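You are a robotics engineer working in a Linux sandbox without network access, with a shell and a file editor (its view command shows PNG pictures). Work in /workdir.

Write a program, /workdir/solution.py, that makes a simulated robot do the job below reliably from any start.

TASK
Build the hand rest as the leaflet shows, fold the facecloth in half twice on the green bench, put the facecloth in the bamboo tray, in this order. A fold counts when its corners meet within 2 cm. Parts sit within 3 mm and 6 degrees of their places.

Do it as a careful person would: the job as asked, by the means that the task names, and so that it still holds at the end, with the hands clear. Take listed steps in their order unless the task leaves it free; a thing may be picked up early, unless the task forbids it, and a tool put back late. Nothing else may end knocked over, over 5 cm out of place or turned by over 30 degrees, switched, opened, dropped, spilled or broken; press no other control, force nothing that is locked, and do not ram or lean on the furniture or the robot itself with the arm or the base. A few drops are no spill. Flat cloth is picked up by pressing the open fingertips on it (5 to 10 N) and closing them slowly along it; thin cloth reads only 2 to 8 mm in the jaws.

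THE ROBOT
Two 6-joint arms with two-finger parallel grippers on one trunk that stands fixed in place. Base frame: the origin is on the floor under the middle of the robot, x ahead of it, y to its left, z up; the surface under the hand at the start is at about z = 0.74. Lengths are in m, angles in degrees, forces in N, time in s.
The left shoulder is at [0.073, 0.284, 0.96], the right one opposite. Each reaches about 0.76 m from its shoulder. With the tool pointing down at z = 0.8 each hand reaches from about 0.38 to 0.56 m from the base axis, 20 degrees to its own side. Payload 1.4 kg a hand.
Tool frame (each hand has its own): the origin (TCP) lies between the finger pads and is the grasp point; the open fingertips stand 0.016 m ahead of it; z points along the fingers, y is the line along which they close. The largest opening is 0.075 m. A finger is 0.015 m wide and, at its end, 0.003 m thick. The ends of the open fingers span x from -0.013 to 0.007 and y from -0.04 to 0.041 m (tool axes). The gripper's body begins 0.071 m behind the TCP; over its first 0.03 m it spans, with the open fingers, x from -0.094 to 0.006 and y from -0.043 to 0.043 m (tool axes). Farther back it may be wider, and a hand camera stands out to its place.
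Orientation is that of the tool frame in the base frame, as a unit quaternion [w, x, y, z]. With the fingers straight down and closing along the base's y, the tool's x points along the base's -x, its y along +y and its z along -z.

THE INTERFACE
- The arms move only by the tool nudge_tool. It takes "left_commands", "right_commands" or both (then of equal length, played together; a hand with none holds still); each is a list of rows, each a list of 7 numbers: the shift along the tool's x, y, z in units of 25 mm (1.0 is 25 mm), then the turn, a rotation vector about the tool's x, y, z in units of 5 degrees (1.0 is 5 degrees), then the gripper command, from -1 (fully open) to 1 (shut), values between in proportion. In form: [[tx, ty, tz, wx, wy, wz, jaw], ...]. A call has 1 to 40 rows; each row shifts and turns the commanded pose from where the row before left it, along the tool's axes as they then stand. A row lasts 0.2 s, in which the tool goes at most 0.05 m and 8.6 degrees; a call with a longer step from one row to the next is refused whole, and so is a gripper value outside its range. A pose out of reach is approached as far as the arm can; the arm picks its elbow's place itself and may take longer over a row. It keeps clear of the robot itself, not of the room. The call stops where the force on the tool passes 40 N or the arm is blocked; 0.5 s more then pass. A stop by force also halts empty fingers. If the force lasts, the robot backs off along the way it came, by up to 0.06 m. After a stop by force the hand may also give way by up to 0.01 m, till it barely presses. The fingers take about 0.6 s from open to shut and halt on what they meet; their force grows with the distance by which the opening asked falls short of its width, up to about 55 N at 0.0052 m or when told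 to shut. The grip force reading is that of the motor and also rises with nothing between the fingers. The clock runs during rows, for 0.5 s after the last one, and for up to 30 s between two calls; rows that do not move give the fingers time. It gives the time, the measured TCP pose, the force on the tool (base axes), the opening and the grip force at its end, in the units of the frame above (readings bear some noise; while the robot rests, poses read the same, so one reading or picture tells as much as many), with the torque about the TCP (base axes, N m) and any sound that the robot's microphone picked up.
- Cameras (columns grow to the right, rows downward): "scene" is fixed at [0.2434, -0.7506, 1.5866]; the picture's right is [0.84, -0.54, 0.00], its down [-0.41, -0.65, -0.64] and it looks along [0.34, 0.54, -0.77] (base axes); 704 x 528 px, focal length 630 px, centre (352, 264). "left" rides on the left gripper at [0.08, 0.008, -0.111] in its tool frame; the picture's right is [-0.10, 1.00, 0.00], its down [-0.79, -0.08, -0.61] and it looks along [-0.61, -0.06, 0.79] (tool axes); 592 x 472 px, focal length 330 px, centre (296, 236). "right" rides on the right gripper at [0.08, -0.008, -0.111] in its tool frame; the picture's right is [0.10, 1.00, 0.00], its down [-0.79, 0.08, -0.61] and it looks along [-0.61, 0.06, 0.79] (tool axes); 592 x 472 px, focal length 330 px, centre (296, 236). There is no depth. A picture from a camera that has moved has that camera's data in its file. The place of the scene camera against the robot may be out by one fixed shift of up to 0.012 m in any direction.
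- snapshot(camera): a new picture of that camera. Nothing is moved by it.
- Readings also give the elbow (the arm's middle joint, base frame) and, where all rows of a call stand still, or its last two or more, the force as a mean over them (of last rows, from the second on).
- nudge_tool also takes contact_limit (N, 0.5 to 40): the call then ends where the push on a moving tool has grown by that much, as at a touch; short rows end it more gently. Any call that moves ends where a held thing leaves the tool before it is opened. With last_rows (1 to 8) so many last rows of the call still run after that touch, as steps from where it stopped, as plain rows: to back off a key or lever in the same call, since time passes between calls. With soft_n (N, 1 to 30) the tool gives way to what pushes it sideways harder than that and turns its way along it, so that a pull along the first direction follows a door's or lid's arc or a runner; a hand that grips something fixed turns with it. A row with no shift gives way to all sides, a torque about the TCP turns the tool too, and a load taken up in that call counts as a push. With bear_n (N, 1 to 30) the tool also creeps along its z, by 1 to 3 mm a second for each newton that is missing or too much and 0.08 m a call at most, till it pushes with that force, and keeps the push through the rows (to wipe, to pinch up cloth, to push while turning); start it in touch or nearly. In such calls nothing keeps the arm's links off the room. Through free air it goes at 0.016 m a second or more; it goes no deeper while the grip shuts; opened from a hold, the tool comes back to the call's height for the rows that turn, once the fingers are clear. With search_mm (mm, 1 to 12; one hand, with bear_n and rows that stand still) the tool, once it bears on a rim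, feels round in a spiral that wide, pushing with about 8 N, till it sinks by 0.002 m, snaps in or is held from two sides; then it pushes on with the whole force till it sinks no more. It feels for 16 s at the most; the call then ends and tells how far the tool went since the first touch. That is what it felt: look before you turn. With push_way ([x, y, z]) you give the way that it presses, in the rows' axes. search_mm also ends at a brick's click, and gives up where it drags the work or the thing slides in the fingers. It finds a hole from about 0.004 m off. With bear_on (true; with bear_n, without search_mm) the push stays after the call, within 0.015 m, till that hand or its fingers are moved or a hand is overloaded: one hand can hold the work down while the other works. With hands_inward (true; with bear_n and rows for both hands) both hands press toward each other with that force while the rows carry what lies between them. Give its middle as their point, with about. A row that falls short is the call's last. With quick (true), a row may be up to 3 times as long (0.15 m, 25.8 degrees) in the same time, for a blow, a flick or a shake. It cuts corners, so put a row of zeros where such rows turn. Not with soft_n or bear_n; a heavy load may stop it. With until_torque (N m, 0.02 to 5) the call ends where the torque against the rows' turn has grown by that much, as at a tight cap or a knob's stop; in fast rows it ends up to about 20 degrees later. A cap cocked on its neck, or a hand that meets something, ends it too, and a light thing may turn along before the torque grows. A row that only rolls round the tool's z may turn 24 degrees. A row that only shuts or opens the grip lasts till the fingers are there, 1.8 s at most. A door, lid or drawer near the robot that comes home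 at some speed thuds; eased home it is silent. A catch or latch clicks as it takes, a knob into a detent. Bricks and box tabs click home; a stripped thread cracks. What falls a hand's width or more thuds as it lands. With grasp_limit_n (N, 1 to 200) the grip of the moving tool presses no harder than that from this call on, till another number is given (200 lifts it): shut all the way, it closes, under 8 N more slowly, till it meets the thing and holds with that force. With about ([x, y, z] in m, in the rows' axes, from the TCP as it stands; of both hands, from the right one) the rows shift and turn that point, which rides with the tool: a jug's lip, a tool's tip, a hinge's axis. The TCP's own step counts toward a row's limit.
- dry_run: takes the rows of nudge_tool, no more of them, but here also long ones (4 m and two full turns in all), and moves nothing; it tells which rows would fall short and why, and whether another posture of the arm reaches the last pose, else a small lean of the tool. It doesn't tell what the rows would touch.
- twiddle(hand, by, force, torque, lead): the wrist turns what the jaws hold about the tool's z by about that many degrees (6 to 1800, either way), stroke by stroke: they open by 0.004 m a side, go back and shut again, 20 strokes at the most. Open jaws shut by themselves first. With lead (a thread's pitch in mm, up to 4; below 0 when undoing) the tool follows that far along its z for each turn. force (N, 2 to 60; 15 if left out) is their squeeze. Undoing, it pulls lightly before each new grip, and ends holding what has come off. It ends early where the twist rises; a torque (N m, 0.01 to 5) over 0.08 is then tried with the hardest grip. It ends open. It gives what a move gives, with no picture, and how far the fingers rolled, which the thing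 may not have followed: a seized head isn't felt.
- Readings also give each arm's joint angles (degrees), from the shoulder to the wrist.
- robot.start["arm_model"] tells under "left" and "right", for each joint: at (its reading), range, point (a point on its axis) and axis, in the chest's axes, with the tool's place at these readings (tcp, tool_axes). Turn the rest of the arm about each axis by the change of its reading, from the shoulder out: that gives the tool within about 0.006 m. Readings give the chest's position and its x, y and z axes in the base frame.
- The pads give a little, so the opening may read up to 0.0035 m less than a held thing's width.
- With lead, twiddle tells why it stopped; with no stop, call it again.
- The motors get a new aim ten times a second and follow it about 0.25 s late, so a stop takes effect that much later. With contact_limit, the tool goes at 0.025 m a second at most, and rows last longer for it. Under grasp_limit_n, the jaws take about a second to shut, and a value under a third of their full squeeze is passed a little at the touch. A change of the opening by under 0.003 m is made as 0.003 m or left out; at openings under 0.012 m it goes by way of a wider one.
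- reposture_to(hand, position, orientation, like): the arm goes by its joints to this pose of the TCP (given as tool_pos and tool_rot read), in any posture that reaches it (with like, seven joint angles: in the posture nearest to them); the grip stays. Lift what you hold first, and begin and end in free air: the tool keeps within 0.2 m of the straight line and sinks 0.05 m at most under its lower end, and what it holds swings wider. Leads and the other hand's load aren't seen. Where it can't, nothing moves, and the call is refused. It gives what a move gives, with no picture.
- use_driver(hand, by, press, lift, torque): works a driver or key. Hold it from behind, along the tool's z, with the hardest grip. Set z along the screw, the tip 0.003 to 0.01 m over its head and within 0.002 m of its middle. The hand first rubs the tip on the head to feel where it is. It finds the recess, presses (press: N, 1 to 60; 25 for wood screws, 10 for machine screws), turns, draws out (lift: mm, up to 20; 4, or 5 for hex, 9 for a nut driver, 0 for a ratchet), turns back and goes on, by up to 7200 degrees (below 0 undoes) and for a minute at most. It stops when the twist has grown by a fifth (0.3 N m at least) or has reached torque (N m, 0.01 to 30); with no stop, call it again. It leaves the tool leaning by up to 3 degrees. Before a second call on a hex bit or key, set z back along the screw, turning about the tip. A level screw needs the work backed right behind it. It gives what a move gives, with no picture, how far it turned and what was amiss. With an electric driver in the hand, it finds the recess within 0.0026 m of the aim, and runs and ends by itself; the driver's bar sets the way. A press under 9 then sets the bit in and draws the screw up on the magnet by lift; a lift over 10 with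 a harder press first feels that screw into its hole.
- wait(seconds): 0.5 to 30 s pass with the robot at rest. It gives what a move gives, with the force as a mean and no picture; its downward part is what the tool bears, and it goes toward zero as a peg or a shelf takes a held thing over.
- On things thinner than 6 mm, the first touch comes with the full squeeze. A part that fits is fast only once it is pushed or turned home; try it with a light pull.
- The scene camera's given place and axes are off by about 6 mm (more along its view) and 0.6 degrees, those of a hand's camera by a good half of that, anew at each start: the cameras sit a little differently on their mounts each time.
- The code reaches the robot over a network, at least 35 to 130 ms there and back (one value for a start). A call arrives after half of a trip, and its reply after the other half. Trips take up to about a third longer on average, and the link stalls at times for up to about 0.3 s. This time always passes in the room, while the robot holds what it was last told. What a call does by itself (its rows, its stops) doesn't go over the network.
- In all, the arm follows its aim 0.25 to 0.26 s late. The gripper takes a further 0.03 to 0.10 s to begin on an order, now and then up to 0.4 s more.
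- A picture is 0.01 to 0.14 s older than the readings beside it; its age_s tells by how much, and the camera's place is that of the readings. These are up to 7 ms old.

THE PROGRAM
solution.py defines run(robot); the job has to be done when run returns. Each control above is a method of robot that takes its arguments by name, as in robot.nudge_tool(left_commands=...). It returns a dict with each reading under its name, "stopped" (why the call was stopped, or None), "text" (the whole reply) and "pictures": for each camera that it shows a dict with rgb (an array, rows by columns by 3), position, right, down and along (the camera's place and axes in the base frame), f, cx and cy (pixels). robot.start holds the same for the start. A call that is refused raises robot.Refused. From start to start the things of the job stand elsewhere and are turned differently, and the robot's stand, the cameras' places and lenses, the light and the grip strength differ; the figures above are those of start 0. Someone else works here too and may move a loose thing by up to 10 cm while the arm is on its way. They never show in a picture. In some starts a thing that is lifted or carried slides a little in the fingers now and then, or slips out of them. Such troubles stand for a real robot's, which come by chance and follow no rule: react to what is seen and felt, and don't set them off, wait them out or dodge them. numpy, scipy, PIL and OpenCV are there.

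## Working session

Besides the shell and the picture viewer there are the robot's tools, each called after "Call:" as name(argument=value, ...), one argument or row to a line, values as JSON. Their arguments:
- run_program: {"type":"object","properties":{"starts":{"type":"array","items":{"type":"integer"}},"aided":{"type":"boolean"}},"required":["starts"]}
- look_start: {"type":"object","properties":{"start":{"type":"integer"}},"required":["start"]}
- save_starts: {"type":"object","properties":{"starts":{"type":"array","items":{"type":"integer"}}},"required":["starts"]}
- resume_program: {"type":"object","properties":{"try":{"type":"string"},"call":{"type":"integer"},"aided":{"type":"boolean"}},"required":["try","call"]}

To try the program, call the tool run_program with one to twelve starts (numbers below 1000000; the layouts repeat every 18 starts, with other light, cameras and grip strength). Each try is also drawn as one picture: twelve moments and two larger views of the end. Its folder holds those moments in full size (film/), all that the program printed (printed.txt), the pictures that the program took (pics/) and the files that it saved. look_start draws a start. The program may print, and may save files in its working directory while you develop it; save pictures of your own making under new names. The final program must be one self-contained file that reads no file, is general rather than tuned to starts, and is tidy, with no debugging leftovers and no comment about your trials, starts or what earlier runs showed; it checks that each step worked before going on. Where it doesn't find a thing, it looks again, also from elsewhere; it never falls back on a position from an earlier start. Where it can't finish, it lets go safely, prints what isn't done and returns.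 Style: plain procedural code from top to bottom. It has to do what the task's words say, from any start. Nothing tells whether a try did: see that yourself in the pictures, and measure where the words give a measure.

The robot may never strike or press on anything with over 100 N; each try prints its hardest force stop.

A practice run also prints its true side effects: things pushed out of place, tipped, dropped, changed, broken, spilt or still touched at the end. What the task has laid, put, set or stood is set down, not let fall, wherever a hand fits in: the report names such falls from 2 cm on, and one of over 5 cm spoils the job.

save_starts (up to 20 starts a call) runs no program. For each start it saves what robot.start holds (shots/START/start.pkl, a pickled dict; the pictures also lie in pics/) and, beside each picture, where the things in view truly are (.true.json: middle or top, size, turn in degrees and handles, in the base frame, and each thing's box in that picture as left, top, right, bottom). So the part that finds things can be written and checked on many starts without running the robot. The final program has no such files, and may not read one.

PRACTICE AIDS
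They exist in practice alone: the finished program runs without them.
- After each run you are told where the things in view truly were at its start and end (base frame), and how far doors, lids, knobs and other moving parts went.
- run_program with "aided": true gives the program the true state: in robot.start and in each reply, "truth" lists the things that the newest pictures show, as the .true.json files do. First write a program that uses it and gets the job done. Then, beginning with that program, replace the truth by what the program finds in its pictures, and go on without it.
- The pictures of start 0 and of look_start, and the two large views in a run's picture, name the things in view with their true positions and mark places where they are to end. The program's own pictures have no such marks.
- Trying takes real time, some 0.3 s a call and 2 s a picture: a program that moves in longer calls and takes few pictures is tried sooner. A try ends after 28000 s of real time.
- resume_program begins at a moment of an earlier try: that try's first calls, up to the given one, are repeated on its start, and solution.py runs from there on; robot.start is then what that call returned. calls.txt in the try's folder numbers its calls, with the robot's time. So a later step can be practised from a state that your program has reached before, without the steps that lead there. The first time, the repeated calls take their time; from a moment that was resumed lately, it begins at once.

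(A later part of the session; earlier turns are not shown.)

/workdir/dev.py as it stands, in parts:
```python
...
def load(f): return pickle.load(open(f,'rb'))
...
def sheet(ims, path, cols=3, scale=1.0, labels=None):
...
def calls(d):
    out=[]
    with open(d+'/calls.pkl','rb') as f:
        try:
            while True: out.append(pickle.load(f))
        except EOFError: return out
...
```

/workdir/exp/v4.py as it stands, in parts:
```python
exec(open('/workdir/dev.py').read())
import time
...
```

```bash
cd /workdir && for s in 0 5 11 12 13 15; do echo == $s; grep -v "loose\|locate" runs/013_start$s/log.txt | cut -c1-230; done
```

```text
== 0
[  27.1] meet left 0.65 404
[  33.5] meet left 0.95 460
[  36.9]   survey left (0.0402, 0, array([0.5039, 0.2104]))
[  36.9] square [0.48 0.08] -10 36
[  36.9] pairs [(216, 0.195, [0.37, 0.15], [0.6, 0.12]), (481, 0.176, [0.6, 0.12], [0.56, 0.34]), (37, 0.168, [0.56, 0.34], [0.37, 0.15])]
[  42.5]   shift left [ 0.  -2.5] 0.007
[  48.2]   shift right [-37.5  17.5] 0.029
[  53.2]   bear left [-1.6  0.4 -5. ] [0.9, 0.3, 2.8]
[  65.8]   shut left [ 1.2 -0.9 -6.6] 0.005
[  73.5]   bear right [ 2.9  5.  18. ] [-0.3, -0.9, 4.1]
[  81.9]   shut right [11.8 15.8 15. ] 0.0068
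[  89.1] TRUTH hang open 0.3 top 1.045 [[298, 87, 818], [290, -34, 1012], [336, 54, 861], [331, 225, 1015]] sides [229, 181, 230, 243] 
[  94.4]   laid [([-4.1, 0.8, -8.6], 0.0042), ([-6.2, -1.0, -8.0], 0.006)]
[ 114.9]   survey left (0.0536, 55, array([0.561 , 0.0506]))
[ 122.5]   survey left (0.0549, 0, array([0.562 , 0.0478]))
[ 122.5] TRUTH after open 0.59 top 0.792 [[393, 33, 743], [584, -130, 771], [488, 12, 743], [617, 222, 743]] sides [253, 174, 246, 293] 
[ 122.5] pairs [(108, 0.242, [0.61, 0.23], [0.41, 0.04]), (250, 0.214, [0.41, 0.04], [0.6, -0.13]), (217, 0.213, [0.66, -0.13], [0.66, 0.16])]
[ 127.3]   shift left [-5.  -2.5] 0.011
[ 131.0]   shift right [-22.5  17.5] 0.004
[ 135.9]   bear left [ 2.9 -2.4 -2.1] [0.1, 0.6, 1.6]
[ 140.1]   shut left [18.6 -7.3 -3.7] 0.004
[ 147.8]   bear right [-0.9  2.6 -5.1] [-0.4, -0.3, 1.4]
[ 160.9]   shut right [ 8.4 12.5 -7. ] 0.003
[ 168.5] TRUTH hang open 0.2 top 1.047 [[286, -17, 1025], [329, -40, 769], [334, 256, 774], [331, 229, 1023]] sides [261, 296, 250, 250] 
[ 174.2]   laid [([-7.1, -0.6, -7.4], 0.004), ([-2.4, 3.0, -0.7], 0.0028)]
[ 188.0]   survey left (0.0753, 25, array([0.5031, 0.0755]))
[ 195.7]   survey left (0.076, 0, array([0.5039, 0.0741]))
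[ 195.7] TRUTH after open 0.84 top 0.769 [[565, -85, 760], [355, -62, 743], [390, 234, 743], [614, 182, 748]] sides [212, 298, 230, 272] 
== 5
[  26.5] meet left 0.93 334
[  32.1]   survey left (0.0426, 0, array([0.5003, 0.3009]))
[  32.1] square [0.46 0.15] -10 37
[  32.1] pairs [(66, 0.2, [0.36, 0.26], [0.59, 0.19]), (1132, 0.196, [0.59, 0.19], [0.58, 0.42])]
[  36.3]   shift left [-10.    2.5] 0.016
[  41.0]   cut short: None and out of reach, approached as far as the arm can: row 20 (row 20: the arm would meet the other arm; short by 0.004 m and 0.0 degrees)
right joints allow a turn about the tool's z of: [40.0, 0.0]
chest position: [-0.0001, -0.0, 0.9599]
chest axes: [[1.0, 0.0, 0.0], [0.0, 1.0, 0.0], [0.0, 0.0, 1.0]]
[  41.8]   cut short: None  hand out of reach, approached as far as the arm can: row 1 (row 1: the arm would meet the other arm; short by 0.011 m and 1.0 degrees)
right joints allow a turn about the tool's z of: [40.0, 0.0]
chest position: [-0.0001, -0.0, 0.9599]
chest axes: [[1.0, 0.0, 0.0], [0.0, 1.0, 0.0], [0.0, 0.0, 1.0]]
[  42.6]   cut short: None  hand out of reach, approached as far as the arm can: row 1 (row 1: the arm would meet the other arm; short by 0.013 m and 1.0 degrees)
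right joints allow a turn about the tool's z of: [40.0, 0.0]
chest position: [-0.0001, -0.0, 0.9599]
chest axes: [[1.0, 0.0, 0.0], [0.0, 1.0, 0.0], [0.0, 0.0, 1.0]]
[  42.6]   shift right [-35.   32.5] 0.014
[  44.0]   cut short: None ening: 0.0752
right_finger_force: 0.0
right_joint angles: [46.7, 60.7, 0.0, 44.6, 40.1, 88.0, -5.0]
right_elbow: [0.2321, -0.118, 1.089]
left joints allow a turn about the tool's z of: [10.0, 0.0]
chest position: [-0.0001, -0.0, 0.9599]
chest axes: [[1.0, 0.0, 0.0], [0.0, 1.0, 0.0], [0.0, 0.0, 1.0]]
[  44.9]   cut short: None ening: 0.0752
right_finger_force: 0.0
right_joint angles: [46.7, 60.7, 0.0, 44.6, 40.1, 88.0, -5.0]
right_elbow: [0.2321, -0.118, 1.089]
left joints allow a turn about the tool's z of: [10.0, 0.0]
chest position: [-0.0001, -0.0, 0.9599]
chest axes: [[1.0, 0.0, 0.0], [0.0, 1.0, 0.0], [0.0, 0.0, 1.0]]
[  45.6]   cut short: None ening: 0.0752
right_finger_force: 0.0
right_joint angles: [46.7, 60.7, 0.0, 44.6, 40.1, 88.0, -5.0]
right_elbow: [0.2321, -0.118, 1.089]
left joints allow a turn about the tool's z of: [10.0, 0.0]
chest position: [-0.0001, -0.0, 0.9599]
chest axes: [[1.0, 0.0, 0.0], [0.0, 1.0, 0.0], [0.0, 0.0, 1.0]]
[  45.6]   bear left [11.1  3.6 72.6] [-0.6, 0.6, 0.4]
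[  46.6]   cut short: None ening: 0.0752
right_finger_force: 0.0
right_joint angles: [46.7, 60.7, 0.0, 44.6, 40.1, 88.0, -5.0]
right_elbow: [0.2321, -0.118, 1.089]
left joints allow a turn about the tool's z of: [10.0, 0.0]
chest position: [-0.0001, -0.0, 0.9599]
chest axes: [[1.0, 0.0, 0.0], [0.0, 1.0, 0.0], [0.0, 0.0, 1.0]]
[  46.6]   shut left [10.9  3.6 72.5] 0.0352
[  52.1]   cut short: None nd out of reach, approached as far as the arm can: row 12 (row 12: the arm would meet the other arm; short by 0.006 m and 0.0 degrees)
right joints allow a turn about the tool's z of: [120.0, 0.0]
chest position: [-0.0001, -0.0, 0.9599]
chest axes: [[1.0, 0.0, 0.0], [0.0, 1.0, 0.0], [0.0, 0.0, 1.0]]
[  52.9]   cut short: None hand out of reach, approached as far as the arm can: row 1 (row 1: the arm would meet the other arm; short by 0.004 m and 0.0 degrees)
right joints allow a turn about the tool's z of: [120.0, 0.0]
chest position: [-0.0001, -0.0, 0.9599]
chest axes: [[1.0, 0.0, 0.0], [0.0, 1.0, 0.0], [0.0, 0.0, 1.0]]
[  54.7]   bear right [ 158.1 -134.7   91.7] [12.9, -12.1, 5.4]
[  95.3]   shut right [ 158.5 -130.3   91.1] 0.0488
[  97.7]   cut short: None hand out of reach, approached as far as the arm can: row 4 (row 4: the arm would meet the other arm; short by 0.003 m and 0.0 degrees)
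right joints allow a turn about the tool's z of: [110.0, 0.0]
chest position: [-0.0001, -0.0, 0.9599]
chest axes: [[1.0, 0.0, 0.0], [0.0, 1.0, 0.0], [0.0, 0.0, 1.0]]
[ 104.7]   cut short: None (row 2: the arm would meet the other arm; short by 0.013 m and 0.0 degrees)
left joints allow a turn about the tool's z of: [0.0, 0.0]
right joints allow a turn about the tool's z of: [110.0, 0.0]
chest position: [-0.0001, -0.0, 0.9599]
chest axes: [[1.0, 0.0, 0.0], [0.0, 1.0, 0.0], [0.0, 0.0, 1.0]]
[ 112.5]   survey left (0.044, 15, array([0.5412, 0.3179]))
[ 120.0]   survey left (0.044, 0, array([0.5412, 0.3179]))
[ 120.0] TRUTH after open 0.49 top 0.797 [[412, 362, 743], [335, 263, 753], [560, 239, 743], [562, 430, 746]] sides [126, 226, 191, 165] 
[ 120.0] pairs [(580, 0.174, [0.39, 0.27], [0.63, 0.21]), (1767, 0.173, [0.63, 0.21], [0.62, 0.44]), (458, 0.15, [0.62, 0.44], [0.39, 0.27])]
[ 120.0] drag left [-0.0712 -0.1879  0.    ]
[ 126.2]   shift left [-20.   27.5] 0.003
[ 131.3]   bear left [2.8 0.9 0.5] [0.6, -1.3, 0.3]
[ 138.9]   shut left [  3.1   3.2 -16.1] 0.0028
[ 152.2]   survey left (0.0333, 0, array([0.4469, 0.1878]))
[ 152.2] TRUTH after open 0.37 top 0.79 [[397, 307, 745], [273, 205, 743], [500, 157, 743], [494, 242, 745]] sides [161, 232, 85, 117] 
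[ 152.2] pairs [(247, 0.139, [0.57, 0.13], [0.44, 0.32]), (37, 0.112, [0.32, 0.21], [0.57, 0.13])]
[ 161.3]   shift left [-10.   12.5] 0.02
[ 166.0]   cut short: None nd out of reach, approached as far as the arm can: row 20 (row 20: the arm would meet the other arm; short by 0.008 m and 1.0 degrees)
right joints allow a turn about the tool's z of: [130.0, 0.0]
chest position: [-0.0001, -0.0, 0.9599]
chest axes: [[1.0, 0.0, 0.0], [0.0, 1.0, 0.0], [0.0, 0.0, 1.0]]
[ 166.8]   cut short: None hand out of reach, approached as far as the arm can: row 1 (row 1: the arm would meet the other arm; short by 0.014 m and 2.0 degrees)
right joints allow a turn about the tool's z of: [130.0, 0.0]
chest position: [-0.0001, -0.0, 0.9599]
chest axes: [[1.0, 0.0, 0.0], [0.0, 1.0, 0.0], [0.0, 0.0, 1.0]]
[ 167.6]   cut short: None hand out of reach, approached as far as the arm can: row 1 (row 1: the arm would meet the other arm; short by 0.014 m and 2.0 degrees)
right joints allow a turn about the tool's z of: [130.0, 0.0]
chest position: [-0.0001, -0.0, 0.9599]
chest axes: [[1.0, 0.0, 0.0], [0.0, 1.0, 0.0], [0.0, 0.0, 1.0]]
[ 167.6]   shift right [-10.  -27.5] 0.096
[ 179.9]   survey left (0.0338, 0, array([0.447 , 0.1881]))
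[ 179.9] TRUTH after open 0.37 top 0.79 [[397, 307, 745], [273, 205, 743], [500, 157, 743], [494, 242, 745]] sides [161, 232, 85, 117] 
== 11
[  29.4] meet left 0.89 394
[  33.5]   survey left (0.0417, 10, array([0.3924, 0.3203]))
[  39.0]   cut short: None ning: 0.075
right_finger_force: 0.1
right_joint angles: [-45.0, 1.6, 0.0, 103.8, 72.6, 88.7, 0.0]
right_elbow: [0.0792, -0.319, 1.224]
left joints allow a turn about the tool's z of: [120.0, -20.0]
chest position: [0.0, -0.0001, 0.9601]
chest axes: [[1.0, 0.0, 0.0], [0.0, 1.0, 0.0], [0.0, 0.0, 1.0]]
[  40.3]   cut short: None ning: 0.075
right_finger_force: 0.0
right_joint angles: [-45.0, 1.6, 0.0, 103.8, 72.6, 88.7, 0.0]
right_elbow: [0.0792, -0.319, 1.224]
left joints allow a turn about the tool's z of: [130.0, -10.0]
chest position: [0.0, -0.0001, 0.9601]
chest axes: [[1.0, 0.0, 0.0], [0.0, 1.0, 0.0], [0.0, 0.0, 1.0]]
[  41.5]   cut short: None ning: 0.075
right_finger_force: 0.0
right_joint angles: [-45.0, 1.6, 0.0, 103.8, 72.6, 88.7, 0.0]
right_elbow: [0.0792, -0.319, 1.224]
left joints allow a turn about the tool's z of: [150.0, -10.0]
chest position: [0.0, -0.0001, 0.9601]
chest axes: [[1.0, 0.0, 0.0], [0.0, 1.0, 0.0], [0.0, 0.0, 1.0]]
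[  41.5]   survey left (0.0394, 0, array([0.3963, 0.3188]))
[  41.5] square [0.42 0.2 ] -20 88
[  41.5] pairs [(48, 0.204, [0.3, 0.21], [0.54, 0.28]), (1503, 0.202, [0.54, 0.28], [0.38, 0.46])]
[  45.6]   shift left [5.  7.5] 0.01
[  52.0]   shift right [-7.5 10. ] 0.04
[  57.2]   bear left [3.  0.4 0.1] [-0.2, -0.6, 2.5]
[  65.5]   shut left [ 7.5 -1.9 -2.4] 0.0024
[  73.3]   bear right [ 4.8  8.7 16.4] [1.0, 1.7, 4.0]
[  82.3]   shut right [ 7.5 21.9  7.1] 0.0032
[  87.3]   cut short: None w 6: the arm would meet the other arm; short by 0.004 m and 0.0 degrees)
left joints allow a turn about the tool's z of: [0.0, -40.0]
right joints allow a turn about the tool's z of: [160.0, -70.0]
chest position: [0.0, -0.0001, 0.9601]
chest axes: [[1.0, 0.0, 0.0], [0.0, 1.0, 0.0], [0.0, 0.0, 1.0]]
[  87.3] TRUTH hang open 0.54 top 0.833 [[263, 336, 743], [283, 222, 826], [503, 308, 796], [418, 477, 746]] sides [142, 238, 196, 210] 
[  95.1]   laid [([1.9, 5.1, 5.5], 0.0024), ([1.0, 5.6, 12.2], 0.0028)]
[ 113.7]   survey left (0.0749, 77, array([0.4684, 0.1961]))
[ 121.2]   survey left (0.0783, 10, array([0.4721, 0.1896]))
[ 128.4]   survey left (0.0785, 0, array([0.472, 0.19 ]))
[ 128.4] TRUTH after open 0.91 top 0.766 [[288, 116, 743], [560, 7, 743], [576, 285, 743], [397, 393, 745]] sides [293, 278, 209, 298] 
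== 12
[  28.6] meet left 0.86 400
[  32.6]   survey left (0.0414, 8, array([0.629 , 0.1752]))
[  40.0]   survey left (0.0395, 0, array([0.6236, 0.1824]))
[  40.0] square [0.48 0.18] -20 56
[  40.0] pairs [(921, 0.211, [0.49, 0.14], [0.72, 0.07]), (1635, 0.199, [0.72, 0.07], [0.7, 0.3])]
[  40.0] drag left [-0.1836 -0.0024  0.    ]
[  44.4]   shift left [-12.5  -5. ] 0.028
[  49.7]   bear left [ 2.4 -0.4  9.5] [-2.0, 0.4, 3.9]
[  58.2]   shut left [ 7.5 -4.7  3.2] 0.0081
[  75.8]   survey left (0.0386, 0, array([0.4424, 0.1717]))
[  75.8] TRUTH after open 0.44 top 0.792 [[346, 255, 743], [295, 147, 753], [524, 129, 743], [563, 213, 745]] sides [120, 230, 93, 221] 
[  75.8] pairs [(63, 0.178, [0.57, 0.21], [0.34, 0.25])]
[  84.5]   shift left [-2.5  2.5] 0.011
[  89.6]   shift right [ 7.5 15. ] 0.017
[  92.4]   cut short: None _opening: 0.075
right_finger_force: 0.1
right_joint angles: [62.6, 63.0, 0.0, 47.4, 36.5, 92.4, 0.3]
right_elbow: [0.177, -0.073, 1.08]
left joints allow a turn about the tool's z of: [0.0, -10.0]
chest position: [-0.0001, -0.0, 0.9599]
chest axes: [[1.0, 0.0, 0.0], [0.0, 1.0, 0.0], [0.0, 0.0, 1.0]]
[  93.2]   cut short: None _opening: 0.075
right_finger_force: 0.1
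right_joint angles: [62.6, 63.0, 0.0, 47.4, 36.5, 92.4, 0.3]
right_elbow: [0.177, -0.073, 1.08]
left joints allow a turn about the tool's z of: [0.0, -10.0]
chest position: [-0.0001, -0.0, 0.9599]
chest axes: [[1.0, 0.0, 0.0], [0.0, 1.0, 0.0], [0.0, 0.0, 1.0]]
[  93.2]   bear left [ 0.8 -0.2 29.3] [-0.2, -0.1, 0.6]
[  94.2]   cut short: None _opening: 0.075
right_finger_force: 0.1
right_joint angles: [62.6, 63.0, 0.0, 47.4, 36.5, 92.4, 0.3]
right_elbow: [0.177, -0.073, 1.08]
left joints allow a turn about the tool's z of: [0.0, -10.0]
chest position: [-0.0001, -0.0, 0.9599]
chest axes: [[1.0, 0.0, 0.0], [0.0, 1.0, 0.0], [0.0, 0.0, 1.0]]
[  94.2]   shut left [ 1.  -0.2 29. ] 0.035
[ 101.5]   bear right [3.2 9.1 9.8] [-0.7, -2.3, 2.4]
[ 105.2]   shut right [12.8 22.7  9. ] 0.0029
[ 111.2]   cut short: None ow 6: the arm would meet the other arm; short by 0.003 m and 0.0 degrees)
left joints allow a turn about the tool's z of: [0.0, -10.0]
right joints allow a turn about the tool's z of: [120.0, 0.0]
chest position: [-0.0001, -0.0, 0.9599]
chest axes: [[1.0, 0.0, 0.0], [0.0, 1.0, 0.0], [0.0, 0.0, 1.0]]
[ 124.7]   survey left (0.0399, 3, array([0.446 , 0.1745]))
[ 124.7] TRUTH after open 0.45 top 0.79 [[351, 269, 743], [295, 155, 754], [524, 129, 743], [564, 213, 745]] sides [127, 231, 93, 220] 
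[ 124.7] pairs [(76, 0.164, [0.58, 0.21], [0.35, 0.27]), (157, 0.151, [0.32, 0.15], [0.55, 0.09])]
[ 133.9]   shift left [-2.5  5. ] 0.01
[ 139.0]   shift right [ 2.5 12.5] 0.032
[ 140.9]   cut short: None ning: 0.0747
right_finger_force: 0.2
right_joint angles: [63.2, 63.3, 0.0, 48.0, 32.0, 96.0, 4.9]
right_elbow: [0.175, -0.0721, 1.0779]
left joints allow a turn about the tool's z of: [0.0, -10.0]
chest position: [-0.0001, -0.0, 0.9599]
chest axes: [[1.0, 0.0, 0.0], [0.0, 1.0, 0.0], [0.0, 0.0, 1.0]]
[ 141.7]   cut short: None ning: 0.0747
right_finger_force: 0.0
right_joint angles: [63.2, 63.3, 0.0, 48.0, 32.0, 96.0, 4.9]
right_elbow: [0.175, -0.0721, 1.0779]
left joints allow a turn about the tool's z of: [0.0, -10.0]
chest position: [-0.0001, -0.0, 0.9599]
chest axes: [[1.0, 0.0, 0.0], [0.0, 1.0, 0.0], [0.0, 0.0, 1.0]]
[ 142.5]   cut short: None ning: 0.0747
right_finger_force: 0.0
right_joint angles: [63.2, 63.3, 0.0, 48.0, 32.0, 96.0, 4.9]
right_elbow: [0.175, -0.0721, 1.0779]
left joints allow a turn about the tool's z of: [0.0, -10.0]
chest position: [-0.0001, -0.0, 0.9599]
chest axes: [[1.0, 0.0, 0.0], [0.0, 1.0, 0.0], [0.0, 0.0, 1.0]]
[ 142.5]   bear left [ 1.4 -2.6 42.8] [-0.8, 0.0, 0.7]
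[ 143.4]   cut short: None ening: 0.0747
right_finger_force: 0.1
right_joint angles: [63.2, 63.4, 0.0, 48.0, 32.0, 96.0, 4.9]
right_elbow: [0.1749, -0.071, 1.078]
left joints allow a turn about the tool's z of: [0.0, -10.0]
chest position: [-0.0001, -0.0, 0.9599]
chest axes: [[1.0, 0.0, 0.0], [0.0, 1.0, 0.0], [0.0, 0.0, 1.0]]
[ 143.4]   shut left [ 0.1 -2.2 40.2] 0.0346
[ 150.6]   bear right [2.4 4.9 5.8] [-0.1, -0.5, 1.4]
[ 159.8]   shut right [16.2 29.2  3.9] 0.0062
[ 165.4]   cut short: None ow 5: the arm would meet the other arm; short by 0.003 m and 0.0 degrees)
left joints allow a turn about the tool's z of: [0.0, -10.0]
right joints allow a turn about the tool's z of: [110.0, 0.0]
< truncated lines 254-607 >
[ 151.0]   cut short: None t_finger_force: 0.1
right_joint angles: [61.5, 52.8, 0.0, 63.4, 60.1, 91.6, -41.4]
right_elbow: [0.1699, -0.0981, 1.1201]
left joints allow a turn about the tool's z of: [0.0, -30.0]
chest position: [-0.0, -0.0001, 0.96]
chest axes: [[1.0, 0.0, 0.0], [0.0, 1.0, 0.0], [0.0, 0.0, 1.0]]
stops so far: 1
[ 151.8]   cut short: None t_finger_force: 0.0
right_joint angles: [61.5, 52.8, 0.0, 63.4, 60.1, 91.6, -41.4]
right_elbow: [0.1699, -0.0981, 1.1201]
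left joints allow a turn about the tool's z of: [0.0, -30.0]
chest position: [-0.0, -0.0001, 0.96]
chest axes: [[1.0, 0.0, 0.0], [0.0, 1.0, 0.0], [0.0, 0.0, 1.0]]
stops so far: 1
[ 151.8]   survey left (0.0184, 35, array([0.4155, 0.1856]))
[ 153.1]   cut short: None t_finger_force: 0.1
right_joint angles: [61.5, 52.7, 0.0, 63.4, 60.1, 91.6, -41.4]
right_elbow: [0.1699, -0.0981, 1.1201]
left joints allow a turn about the tool's z of: [0.0, -30.0]
chest position: [-0.0, -0.0001, 0.96]
chest axes: [[1.0, 0.0, 0.0], [0.0, 1.0, 0.0], [0.0, 0.0, 1.0]]
stops so far: 1
[ 153.9]   cut short: None t_finger_force: 0.0
right_joint angles: [61.5, 52.7, 0.0, 63.4, 60.1, 91.6, -41.4]
right_elbow: [0.1699, -0.0981, 1.1201]
left joints allow a turn about the tool's z of: [0.0, -30.0]
chest position: [-0.0, -0.0001, 0.96]
chest axes: [[1.0, 0.0, 0.0], [0.0, 1.0, 0.0], [0.0, 0.0, 1.0]]
stops so far: 1
[ 154.7]   cut short: None t_finger_force: 0.1
right_joint angles: [61.5, 52.7, 0.0, 63.4, 60.1, 91.6, -41.4]
right_elbow: [0.1699, -0.0981, 1.1201]
left joints allow a turn about the tool's z of: [0.0, -30.0]
chest position: [-0.0, -0.0001, 0.96]
chest axes: [[1.0, 0.0, 0.0], [0.0, 1.0, 0.0], [0.0, 0.0, 1.0]]
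stops so far: 1
[ 154.7]   survey left (0.0184, 35, array([0.4155, 0.1856]))
[ 155.8]   cut short: None t_finger_force: 0.0
right_joint angles: [61.5, 52.7, 0.0, 63.4, 60.1, 91.6, -41.4]
right_elbow: [0.1699, -0.0981, 1.1201]
left joints allow a turn about the tool's z of: [0.0, -30.0]
chest position: [-0.0, -0.0001, 0.96]
chest axes: [[1.0, 0.0, 0.0], [0.0, 1.0, 0.0], [0.0, 0.0, 1.0]]
stops so far: 1
[ 156.6]   cut short: None t_finger_force: 0.1
right_joint angles: [61.5, 52.7, 0.0, 63.4, 60.1, 91.6, -41.4]
right_elbow: [0.1699, -0.0981, 1.1201]
left joints allow a turn about the tool's z of: [0.0, -30.0]
chest position: [-0.0, -0.0001, 0.96]
chest axes: [[1.0, 0.0, 0.0], [0.0, 1.0, 0.0], [0.0, 0.0, 1.0]]
stops so far: 1
[ 157.4]   cut short: None t_finger_force: 0.0
right_joint angles: [61.5, 52.7, 0.0, 63.4, 60.1, 91.6, -41.4]
right_elbow: [0.1699, -0.0981, 1.1201]
left joints allow a turn about the tool's z of: [0.0, -30.0]
chest position: [-0.0, -0.0001, 0.96]
chest axes: [[1.0, 0.0, 0.0], [0.0, 1.0, 0.0], [0.0, 0.0, 1.0]]
stops so far: 1
[ 157.4]   survey left (0.0184, 35, array([0.4155, 0.1856]))
[ 158.7]   cut short: None t_finger_force: 0.1
right_joint angles: [61.5, 52.7, 0.0, 63.4, 60.1, 91.6, -41.4]
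right_elbow: [0.1699, -0.0981, 1.1201]
left joints allow a turn about the tool's z of: [0.0, -30.0]
chest position: [-0.0, -0.0001, 0.96]
chest axes: [[1.0, 0.0, 0.0], [0.0, 1.0, 0.0], [0.0, 0.0, 1.0]]
stops so far: 1
[ 159.5]   cut short: None t_finger_force: 0.1
right_joint angles: [61.5, 52.7, 0.0, 63.4, 60.1, 91.6, -41.4]
right_elbow: [0.1699, -0.0981, 1.1201]
left joints allow a turn about the tool's z of: [0.0, -30.0]
chest position: [-0.0, -0.0001, 0.96]
chest axes: [[1.0, 0.0, 0.0], [0.0, 1.0, 0.0], [0.0, 0.0, 1.0]]
stops so far: 1
[ 160.3]   cut short: None t_finger_force: 0.0
right_joint angles: [61.5, 52.7, 0.0, 63.4, 60.1, 91.6, -41.4]
right_elbow: [0.1699, -0.0981, 1.1201]
left joints allow a turn about the tool's z of: [0.0, -30.0]
chest position: [-0.0, -0.0001, 0.96]
chest axes: [[1.0, 0.0, 0.0], [0.0, 1.0, 0.0], [0.0, 0.0, 1.0]]
stops so far: 1
[ 160.3]   survey left (0.0184, 35, array([0.4155, 0.1856]))
[ 161.6]   cut short: None t_finger_force: 0.0
right_joint angles: [61.5, 52.7, 0.0, 63.4, 60.1, 91.6, -41.4]
right_elbow: [0.1699, -0.0981, 1.1201]
left joints allow a turn about the tool's z of: [0.0, -30.0]
chest position: [-0.0, -0.0001, 0.96]
chest axes: [[1.0, 0.0, 0.0], [0.0, 1.0, 0.0], [0.0, 0.0, 1.0]]
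stops so far: 1
[ 162.3]   cut short: None t_finger_force: 0.1
right_joint angles: [61.5, 52.7, 0.0, 63.4, 60.1, 91.6, -41.4]
right_elbow: [0.1699, -0.0981, 1.1201]
left joints allow a turn about the tool's z of: [0.0, -30.0]
chest position: [-0.0, -0.0001, 0.96]
chest axes: [[1.0, 0.0, 0.0], [0.0, 1.0, 0.0], [0.0, 0.0, 1.0]]
stops so far: 1
[ 163.1]   cut short: None t_finger_force: 0.0
right_joint angles: [61.5, 52.7, 0.0, 63.4, 60.1, 91.6, -41.4]
right_elbow: [0.1699, -0.0981, 1.1201]
left joints allow a turn about the tool's z of: [0.0, -30.0]
chest position: [-0.0, -0.0001, 0.96]
chest axes: [[1.0, 0.0, 0.0], [0.0, 1.0, 0.0], [0.0, 0.0, 1.0]]
stops so far: 1
[ 163.1]   survey left (0.0184, 35, array([0.4155, 0.1856]))
[ 164.4]   cut short: None t_finger_force: 0.1
right_joint angles: [61.5, 52.7, 0.0, 63.4, 60.1, 91.6, -41.4]
right_elbow: [0.1699, -0.0981, 1.1201]
left joints allow a turn about the tool's z of: [0.0, -30.0]
chest position: [-0.0, -0.0001, 0.96]
chest axes: [[1.0, 0.0, 0.0], [0.0, 1.0, 0.0], [0.0, 0.0, 1.0]]
stops so far: 1
[ 165.2]   cut short: None t_finger_force: 0.0
right_joint angles: [61.5, 52.7, 0.0, 63.4, 60.1, 91.6, -41.4]
right_elbow: [0.1699, -0.0981, 1.1201]
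left joints allow a turn about the tool's z of: [0.0, -30.0]
chest position: [-0.0, -0.0001, 0.96]
chest axes: [[1.0, 0.0, 0.0], [0.0, 1.0, 0.0], [0.0, 0.0, 1.0]]
stops so far: 1
[ 165.9]   cut short: None t_finger_force: 0.1
right_joint angles: [61.5, 52.7, 0.0, 63.4, 60.1, 91.6, -41.4]
right_elbow: [0.1699, -0.0981, 1.1201]
left joints allow a turn about the tool's z of: [0.0, -30.0]
chest position: [-0.0, -0.0001, 0.96]
chest axes: [[1.0, 0.0, 0.0], [0.0, 1.0, 0.0], [0.0, 0.0, 1.0]]
stops so far: 1
[ 165.9]   survey left (0.0184, 35, array([0.4155, 0.1856]))
[ 165.9] TRUTH after open 0.5 top 0.788 [[280, 215, 743], [281, 67, 746], [507, 177, 743], [421, 307, 745]] sides [148, 251, 156, 168] 
== 15
[  27.4] meet left 0.95 417
[  33.9]   survey left (0.0412, 8, array([0.4992, 0.2184]))
[  41.3]   survey left (0.0412, 0, array([0.4992, 0.2184]))
[  41.3] square [0.42 0.22] -20 37
[  41.3] pairs [(850, 0.191, [0.62, 0.14], [0.53, 0.36]), (472, 0.189, [0.37, 0.13], [0.62, 0.14])]
[  41.3] drag left [-0.0892  0.0016  0.    ]
[  49.6]   shift left [-22.5 -12.5] 0.028
[  54.6]   bear left [-1.   0.6 -1.5] [-0.4, -0.1, 4.3]
[  62.9]   shut left [13.6 -1.1 -2.5] 0.0065
[  73.2]   survey left (0.0434, 0, array([0.4048, 0.1964]))
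[  73.2] TRUTH after open 0.47 top 0.791 [[304, 257, 743], [274, 115, 750], [511, 153, 743], [510, 304, 745]] sides [145, 240, 151, 211] 
[  73.2] pairs [(26, 0.205, [0.51, 0.3], [0.27, 0.24]), (53, 0.189, [0.27, 0.12], [0.52, 0.12])]
[  77.8]   shift left [-10.    7.5] 0.01
[  83.0]   cut short: None out of reach, approached as far as the arm can: row 23 (row 23: the arm would meet the other arm; short by 0.006 m and 1.0 degrees)
right joints allow a turn about the tool's z of: [120.0, 0.0]
chest position: [-0.0002, -0.0002, 0.9602]
chest axes: [[1.0, 0.0, 0.0], [0.0, 1.0, 0.0], [0.0, 0.0, 1.0]]
[  83.0]   shift right [10.  17.5] 0.011
[  84.5]   cut short: None g: 0.0749
right_finger_force: 0.0
right_joint angles: [66.9, 64.4, 0.0, 39.8, 50.6, 90.5, -0.1]
right_elbow: [0.1611, -0.063, 1.0739]
left joints allow a turn about the tool's z of: [80.0, 0.0]
chest position: [-0.0002, -0.0002, 0.9602]
chest axes: [[1.0, 0.0, 0.0], [0.0, 1.0, 0.0], [0.0, 0.0, 1.0]]
[  85.5]   cut short: None g: 0.0749
right_finger_force: 0.1
right_joint angles: [66.9, 64.4, 0.0, 39.8, 50.6, 90.5, -0.1]
right_elbow: [0.1611, -0.063, 1.0739]
left joints allow a turn about the tool's z of: [80.0, 0.0]
chest position: [-0.0002, -0.0002, 0.9602]
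chest axes: [[1.0, 0.0, 0.0], [0.0, 1.0, 0.0], [0.0, 0.0, 1.0]]
[  86.2]   cut short: None g: 0.0749
right_finger_force: 0.1
right_joint angles: [66.9, 64.4, 0.0, 39.8, 50.6, 90.5, -0.1]
right_elbow: [0.1611, -0.063, 1.0739]
left joints allow a turn about the tool's z of: [80.0, 0.0]
chest position: [-0.0002, -0.0002, 0.9602]
chest axes: [[1.0, 0.0, 0.0], [0.0, 1.0, 0.0], [0.0, 0.0, 1.0]]
[  86.2]   bear left [ 3.6 -2.5 40.4] [0.3, -0.2, 0.7]
[  87.0]   cut short: None g: 0.0749
right_finger_force: 0.2
right_joint angles: [66.9, 64.4, 0.0, 39.8, 50.6, 90.5, -0.1]
right_elbow: [0.1611, -0.063, 1.0739]
left joints allow a turn about the tool's z of: [80.0, 0.0]
chest position: [-0.0002, -0.0002, 0.9602]
chest axes: [[1.0, 0.0, 0.0], [0.0, 1.0, 0.0], [0.0, 0.0, 1.0]]
[  87.0]   shut left [ 3.1 -2.3 40. ] 0.0349
[  94.6]   bear right [ 2.2  5.8 10.1] [0.5, -1.1, 2.5]
[ 107.0]   shut right [10.9 19.9  9.2] 0.0054
[ 112.1]   cut short: None w 2 (row 2: the arm is stretched; short by 0.013 m and 0.0 degrees)
left joints allow a turn about the tool's z of: [80.0, -160.0]
right joints allow a turn about the tool's z of: [20.0, -20.0]
chest position: [-0.0002, -0.0002, 0.9602]
chest axes: [[1.0, 0.0, 0.0], [0.0, 1.0, 0.0], [0.0, 0.0, 1.0]]
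[ 120.8]   survey left (0.0485, 0, array([0.4132, 0.2   ]))
[ 120.8] TRUTH after open 0.52 top 0.789 [[291, 279, 743], [272, 121, 749], [511, 153, 743], [507, 311, 746]] sides [159, 241, 158, 218] 
[ 120.8] pairs [(31, 0.204, [0.52, 0.31], [0.27, 0.26]), (8, 0.197, [0.28, 0.12], [0.53, 0.11])]
[ 128.9]   shift left [-17.5  20. ] 0.01
[ 134.9]   cut short: None out of reach, approached as far as the arm can: row 25 (row 25: the arm would meet the other arm; short by 0.029 m and 5.0 degrees)
right joints allow a turn about the tool's z of: [160.0, 0.0]
chest position: [-0.0002, -0.0002, 0.9602]
chest axes: [[1.0, 0.0, 0.0], [0.0, 1.0, 0.0], [0.0, 0.0, 1.0]]
[ 135.7]   cut short: None d out of reach, approached as far as the arm can: row 1 (row 1: the arm would meet the other arm; short by 0.011 m and 2.0 degrees)
right joints allow a turn about the tool's z of: [160.0, 0.0]
chest position: [-0.0002, -0.0002, 0.9602]
chest axes: [[1.0, 0.0, 0.0], [0.0, 1.0, 0.0], [0.0, 0.0, 1.0]]
[ 136.4]   cut short: None d out of reach, approached as far as the arm can: row 1 (row 1: the arm would meet the other arm; short by 0.011 m and 2.0 degrees)
right joints allow a turn about the tool's z of: [160.0, 0.0]
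chest position: [-0.0002, -0.0002, 0.9602]
chest axes: [[1.0, 0.0, 0.0], [0.0, 1.0, 0.0], [0.0, 0.0, 1.0]]
[ 136.4]   shift right [-7.5 22.5] 0.022
[ 137.7]   cut short: None 0.0749
right_finger_force: 0.2
right_joint angles: [48.1, 54.0, 0.0, 48.2, 78.3, 93.9, -35.1]
right_elbow: [0.2162, -0.1261, 1.1149]
left joints allow a turn about the tool's z of: [0.0, -30.0]
chest position: [-0.0002, -0.0002, 0.9602]
chest axes: [[1.0, 0.0, 0.0], [0.0, 1.0, 0.0], [0.0, 0.0, 1.0]]
[ 138.5]   cut short: None 0.0749
right_finger_force: 0.1
right_joint angles: [48.1, 54.0, 0.0, 48.2, 78.3, 94.0, -35.0]
right_elbow: [0.2162, -0.1261, 1.1149]
left joints allow a turn about the tool's z of: [0.0, -30.0]
chest position: [-0.0002, -0.0002, 0.9602]
chest axes: [[1.0, 0.0, 0.0], [0.0, 1.0, 0.0], [0.0, 0.0, 1.0]]
[ 139.2]   cut short: None 0.0749
right_finger_force: 0.3
right_joint angles: [48.1, 54.1, 0.0, 48.2, 78.3, 94.0, -35.0]
right_elbow: [0.2162, -0.1261, 1.1149]
left joints allow a turn about the tool's z of: [0.0, -30.0]
chest position: [-0.0002, -0.0002, 0.9602]
chest axes: [[1.0, 0.0, 0.0], [0.0, 1.0, 0.0], [0.0, 0.0, 1.0]]
[ 139.2]   bear left [-6.  32.1 51.7] [-4.9, 17.3, -2.1]
[ 140.2]   cut short: None 0.0749
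right_finger_force: 0.5
right_joint angles: [48.1, 54.1, 0.0, 48.2, 78.4, 94.0, -35.0]
right_elbow: [0.2162, -0.1261, 1.1149]
left joints allow a turn about the tool's z of: [0.0, -30.0]
chest position: [-0.0002, -0.0002, 0.9602]
chest axes: [[1.0, 0.0, 0.0], [0.0, 1.0, 0.0], [0.0, 0.0, 1.0]]
[ 140.2]   shut left [-5.5 31.8 51.8] 0.0349
[ 146.3]   cut short: None  row 16 (row 16: the arm would meet the other arm; short by 0.01 m and 1.0 degrees)
right joints allow a turn about the tool's z of: [0.0, -80.0]
the right forearm leant on something, up to 5 N
chest position: [-0.0002, -0.0002, 0.9602]
chest axes: [[1.0, 0.0, 0.0], [0.0, 1.0, 0.0], [0.0, 0.0, 1.0]]
[ 150.3]   bear right [-4.8  1.5  1.6] [0.9, 1.1, 4.8]
[ 167.2]   shut right [ 2.1  7.9 -2.1] 0.0
[ 169.4]   cut short: None d out of reach, approached as far as the arm can: row 3 (row 3: the arm would meet the other arm; short by 0.004 m and 0.0 degrees)
right joints allow a turn about the tool's z of: [0.0, -70.0]
chest position: [-0.0002, -0.0002, 0.9602]
chest axes: [[1.0, 0.0, 0.0], [0.0, 1.0, 0.0], [0.0, 0.0, 1.0]]
[ 171.5]   cut short: None 1: the arm would meet the other arm; short by 0.003 m and 0.0 degrees)
left joints allow a turn about the tool's z of: [0.0, -40.0]
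right joints allow a turn about the tool's z of: [0.0, -70.0]
chest position: [-0.0002, -0.0002, 0.9602]
chest axes: [[1.0, 0.0, 0.0], [0.0, 1.0, 0.0], [0.0, 0.0, 1.0]]
[ 172.9]   cut short: None d out of reach, approached as far as the arm can: row 1 (row 1: the arm would meet the other arm; short by 0.018 m and 1.0 degrees)
right joints allow a turn about the tool's z of: [0.0, -70.0]
chest position: [-0.0002, -0.0002, 0.9602]
chest axes: [[1.0, 0.0, 0.0], [0.0, 1.0, 0.0], [0.0, 0.0, 1.0]]
[ 173.7]   cut short: None d out of reach, approached as far as the arm can: row 1 (row 1: the arm would meet the other arm; short by 0.019 m and 1.0 degrees)
right joints allow a turn about the tool's z of: [0.0, -70.0]
chest position: [-0.0002, -0.0002, 0.9602]
chest axes: [[1.0, 0.0, 0.0], [0.0, 1.0, 0.0], [0.0, 0.0, 1.0]]
[ 174.5]   cut short: None nd out of reach, approached as far as the arm can: row 1 (row 1: the arm would meet the other arm; short by 0.02 m and 1.0 degrees)
right joints allow a turn about the tool's z of: [0.0, -70.0]
chest position: [-0.0002, -0.0002, 0.9602]
chest axes: [[1.0, 0.0, 0.0], [0.0, 1.0, 0.0], [0.0, 0.0, 1.0]]
[ 179.8]   cut short: stopped in row 23 (left hand): the arm was blocked (arm near the other arm); the commanded pose is now the measured one 
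[ 180.8]   cut short: None ger_force: 0.1
right_joint angles: [67.7, 71.7, 0.0, 36.1, 66.0, 88.8, -41.7]
right_elbow: [0.1632, -0.0499, 1.043]
left joints allow a turn about the tool's z of: [0.0, -170.0]
chest position: [-0.0002, -0.0002, 0.9602]
chest axes: [[1.0, 0.0, 0.0], [0.0, 1.0, 0.0], [0.0, 0.0, 1.0]]
stops so far: 1
[ 181.8]   cut short: None ger_force: 0.0
right_joint angles: [67.7, 71.7, 0.0, 36.1, 66.0, 88.8, -41.7]
right_elbow: [0.1632, -0.0499, 1.043]
left joints allow a turn about the tool's z of: [0.0, -170.0]
chest position: [-0.0002, -0.0002, 0.9602]
chest axes: [[1.0, 0.0, 0.0], [0.0, 1.0, 0.0], [0.0, 0.0, 1.0]]
stops so far: 1
[ 181.8]   survey left (0.0357, 0, array([0.4447, 0.2073]))
[ 181.8] TRUTH after open 0.49 top 0.792 [[287, 283, 743], [283, 139, 748], [499, 144, 743], [507, 311, 746]] sides [144, 216, 167, 222] 
```

```bash
cd /workdir && cat > exp/v5.py <<'EOF'
# sheet of chosen snapshots: v5.py run starts pattern cols scale
exec(open('/workdir/dev.py').read())
import re
ims=[];labels=[]
for s in sys.argv[2].split(','):
    for f in sorted(glob.glob(f'/workdir/runs/{sys.argv[1]}_start{s}/snap_*')):
        if re.search(sys.argv[3],f):
            r=load(f); im=r['pic']['rgb']
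            ims.append(cv2.resize(im,(592,444))[20:420] if r['cam']=='scene' else im[:400]); labels.append(f"{s} {os.path.basename(f)[5:-4]} {r['now']['t']:.0f}")
sheet(ims,'/workdir/pics/a.png',int(sys.argv[4]),float(sys.argv[5]),labels)
print(len(ims))
EOF
python3 exp/v5.py 013 0,11 'survey|hang|hover' 4 0.65; python3 - <<'EOF'
exec(open('/workdir/dev.py').read())
c=calls('/workdir/runs/013_start11')
for k in c:
    if 'bear_n' in k['kw']: print(k['reply']['t'], k['reply']['text'][:420].replace('\n',' | ')); print()
EOF
```

```text
21
57.2 t: 57.2 | left_tool_pos: [0.5101, 0.3026, 0.7609] | left_tool_rot: [-0.01, -0.635, 0.772, 0.013] | left_contact_force: [-0.2, -0.6, 2.5] | left_mean force: [-0.18, -0.45, 2.03] | left_ft_torque: [0.07, 0.07, 0.03] | left_opening: 0.04 | left_finger_force: 0.1 | left_joint angles: [-5.5, 56.3, 0.0, 72.2, 53.4, 90.6, 73.4] | left_elbow: [0.2992, 0.323, 1.1061] | right_tool_pos: [0.3066, 0.2351, 0.8403] | right_tool_rot: [-0.201, 0.761, -0.5

65.5 t: 65.5 | left_tool_pos: [0.5144, 0.3006, 0.7582] | left_tool_rot: [-0.01, -0.633, 0.774, -0.002] | left_contact_force: [-2.2, -0.2, 8.2] | left_mean force: [-0.99, 0.32, 7.82] | left_ft_torque: [-0.01, 0.01, 0.0] | left_opening: 0.0024 | left_finger_force: 60.3 | left_joint angles: [-5.7, 56.6, 0.0, 72.4, 51.8, 89.2, 72.8] | left_elbow: [0.299, 0.324, 1.1051] | right_tool_pos: [0.3066, 0.2352, 0.8403] | right_tool_rot: [-0.201, 0.761, -0

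73.3 t: 73.3 | left_tool_pos: [0.5133, 0.2991, 0.7778] | left_tool_rot: [-0.015, -0.633, 0.774, -0.003] | left_contact_force: [1.3, 0.9, -0.6] | left_mean force: [-0.12, 0.12, -0.45] | left_ft_torque: [-0.01, -0.04, 0.0] | left_opening: 0.0024 | left_finger_force: 60.1 | left_joint angles: [-5.7, 54.8, 0.0, 71.2, 55.2, 88.7, 72.8] | left_elbow: [0.2951, 0.3228, 1.1121] | right_tool_pos: [0.3061, 0.2533, 0.7838] | right_tool_rot: [-0.217, 0.76,

82.3 t: 82.3 | left_tool_pos: [0.5135, 0.2993, 0.7782] | left_tool_rot: [-0.015, -0.633, 0.774, -0.003] | left_contact_force: [0.3, -1.0, -0.3] | left_mean force: [0.02, 0.02, -0.53] | left_ft_torque: [-0.04, -0.03, 0.02] | left_opening: 0.0024 | left_finger_force: 59.3 | left_joint angles: [-5.7, 54.7, 0.0, 71.2, 55.3, 88.8, 72.8] | left_elbow: [0.294, 0.3229, 1.1121] | right_tool_pos: [0.3085, 0.2659, 0.7744] | right_tool_rot: [-0.24, 0.757,
```

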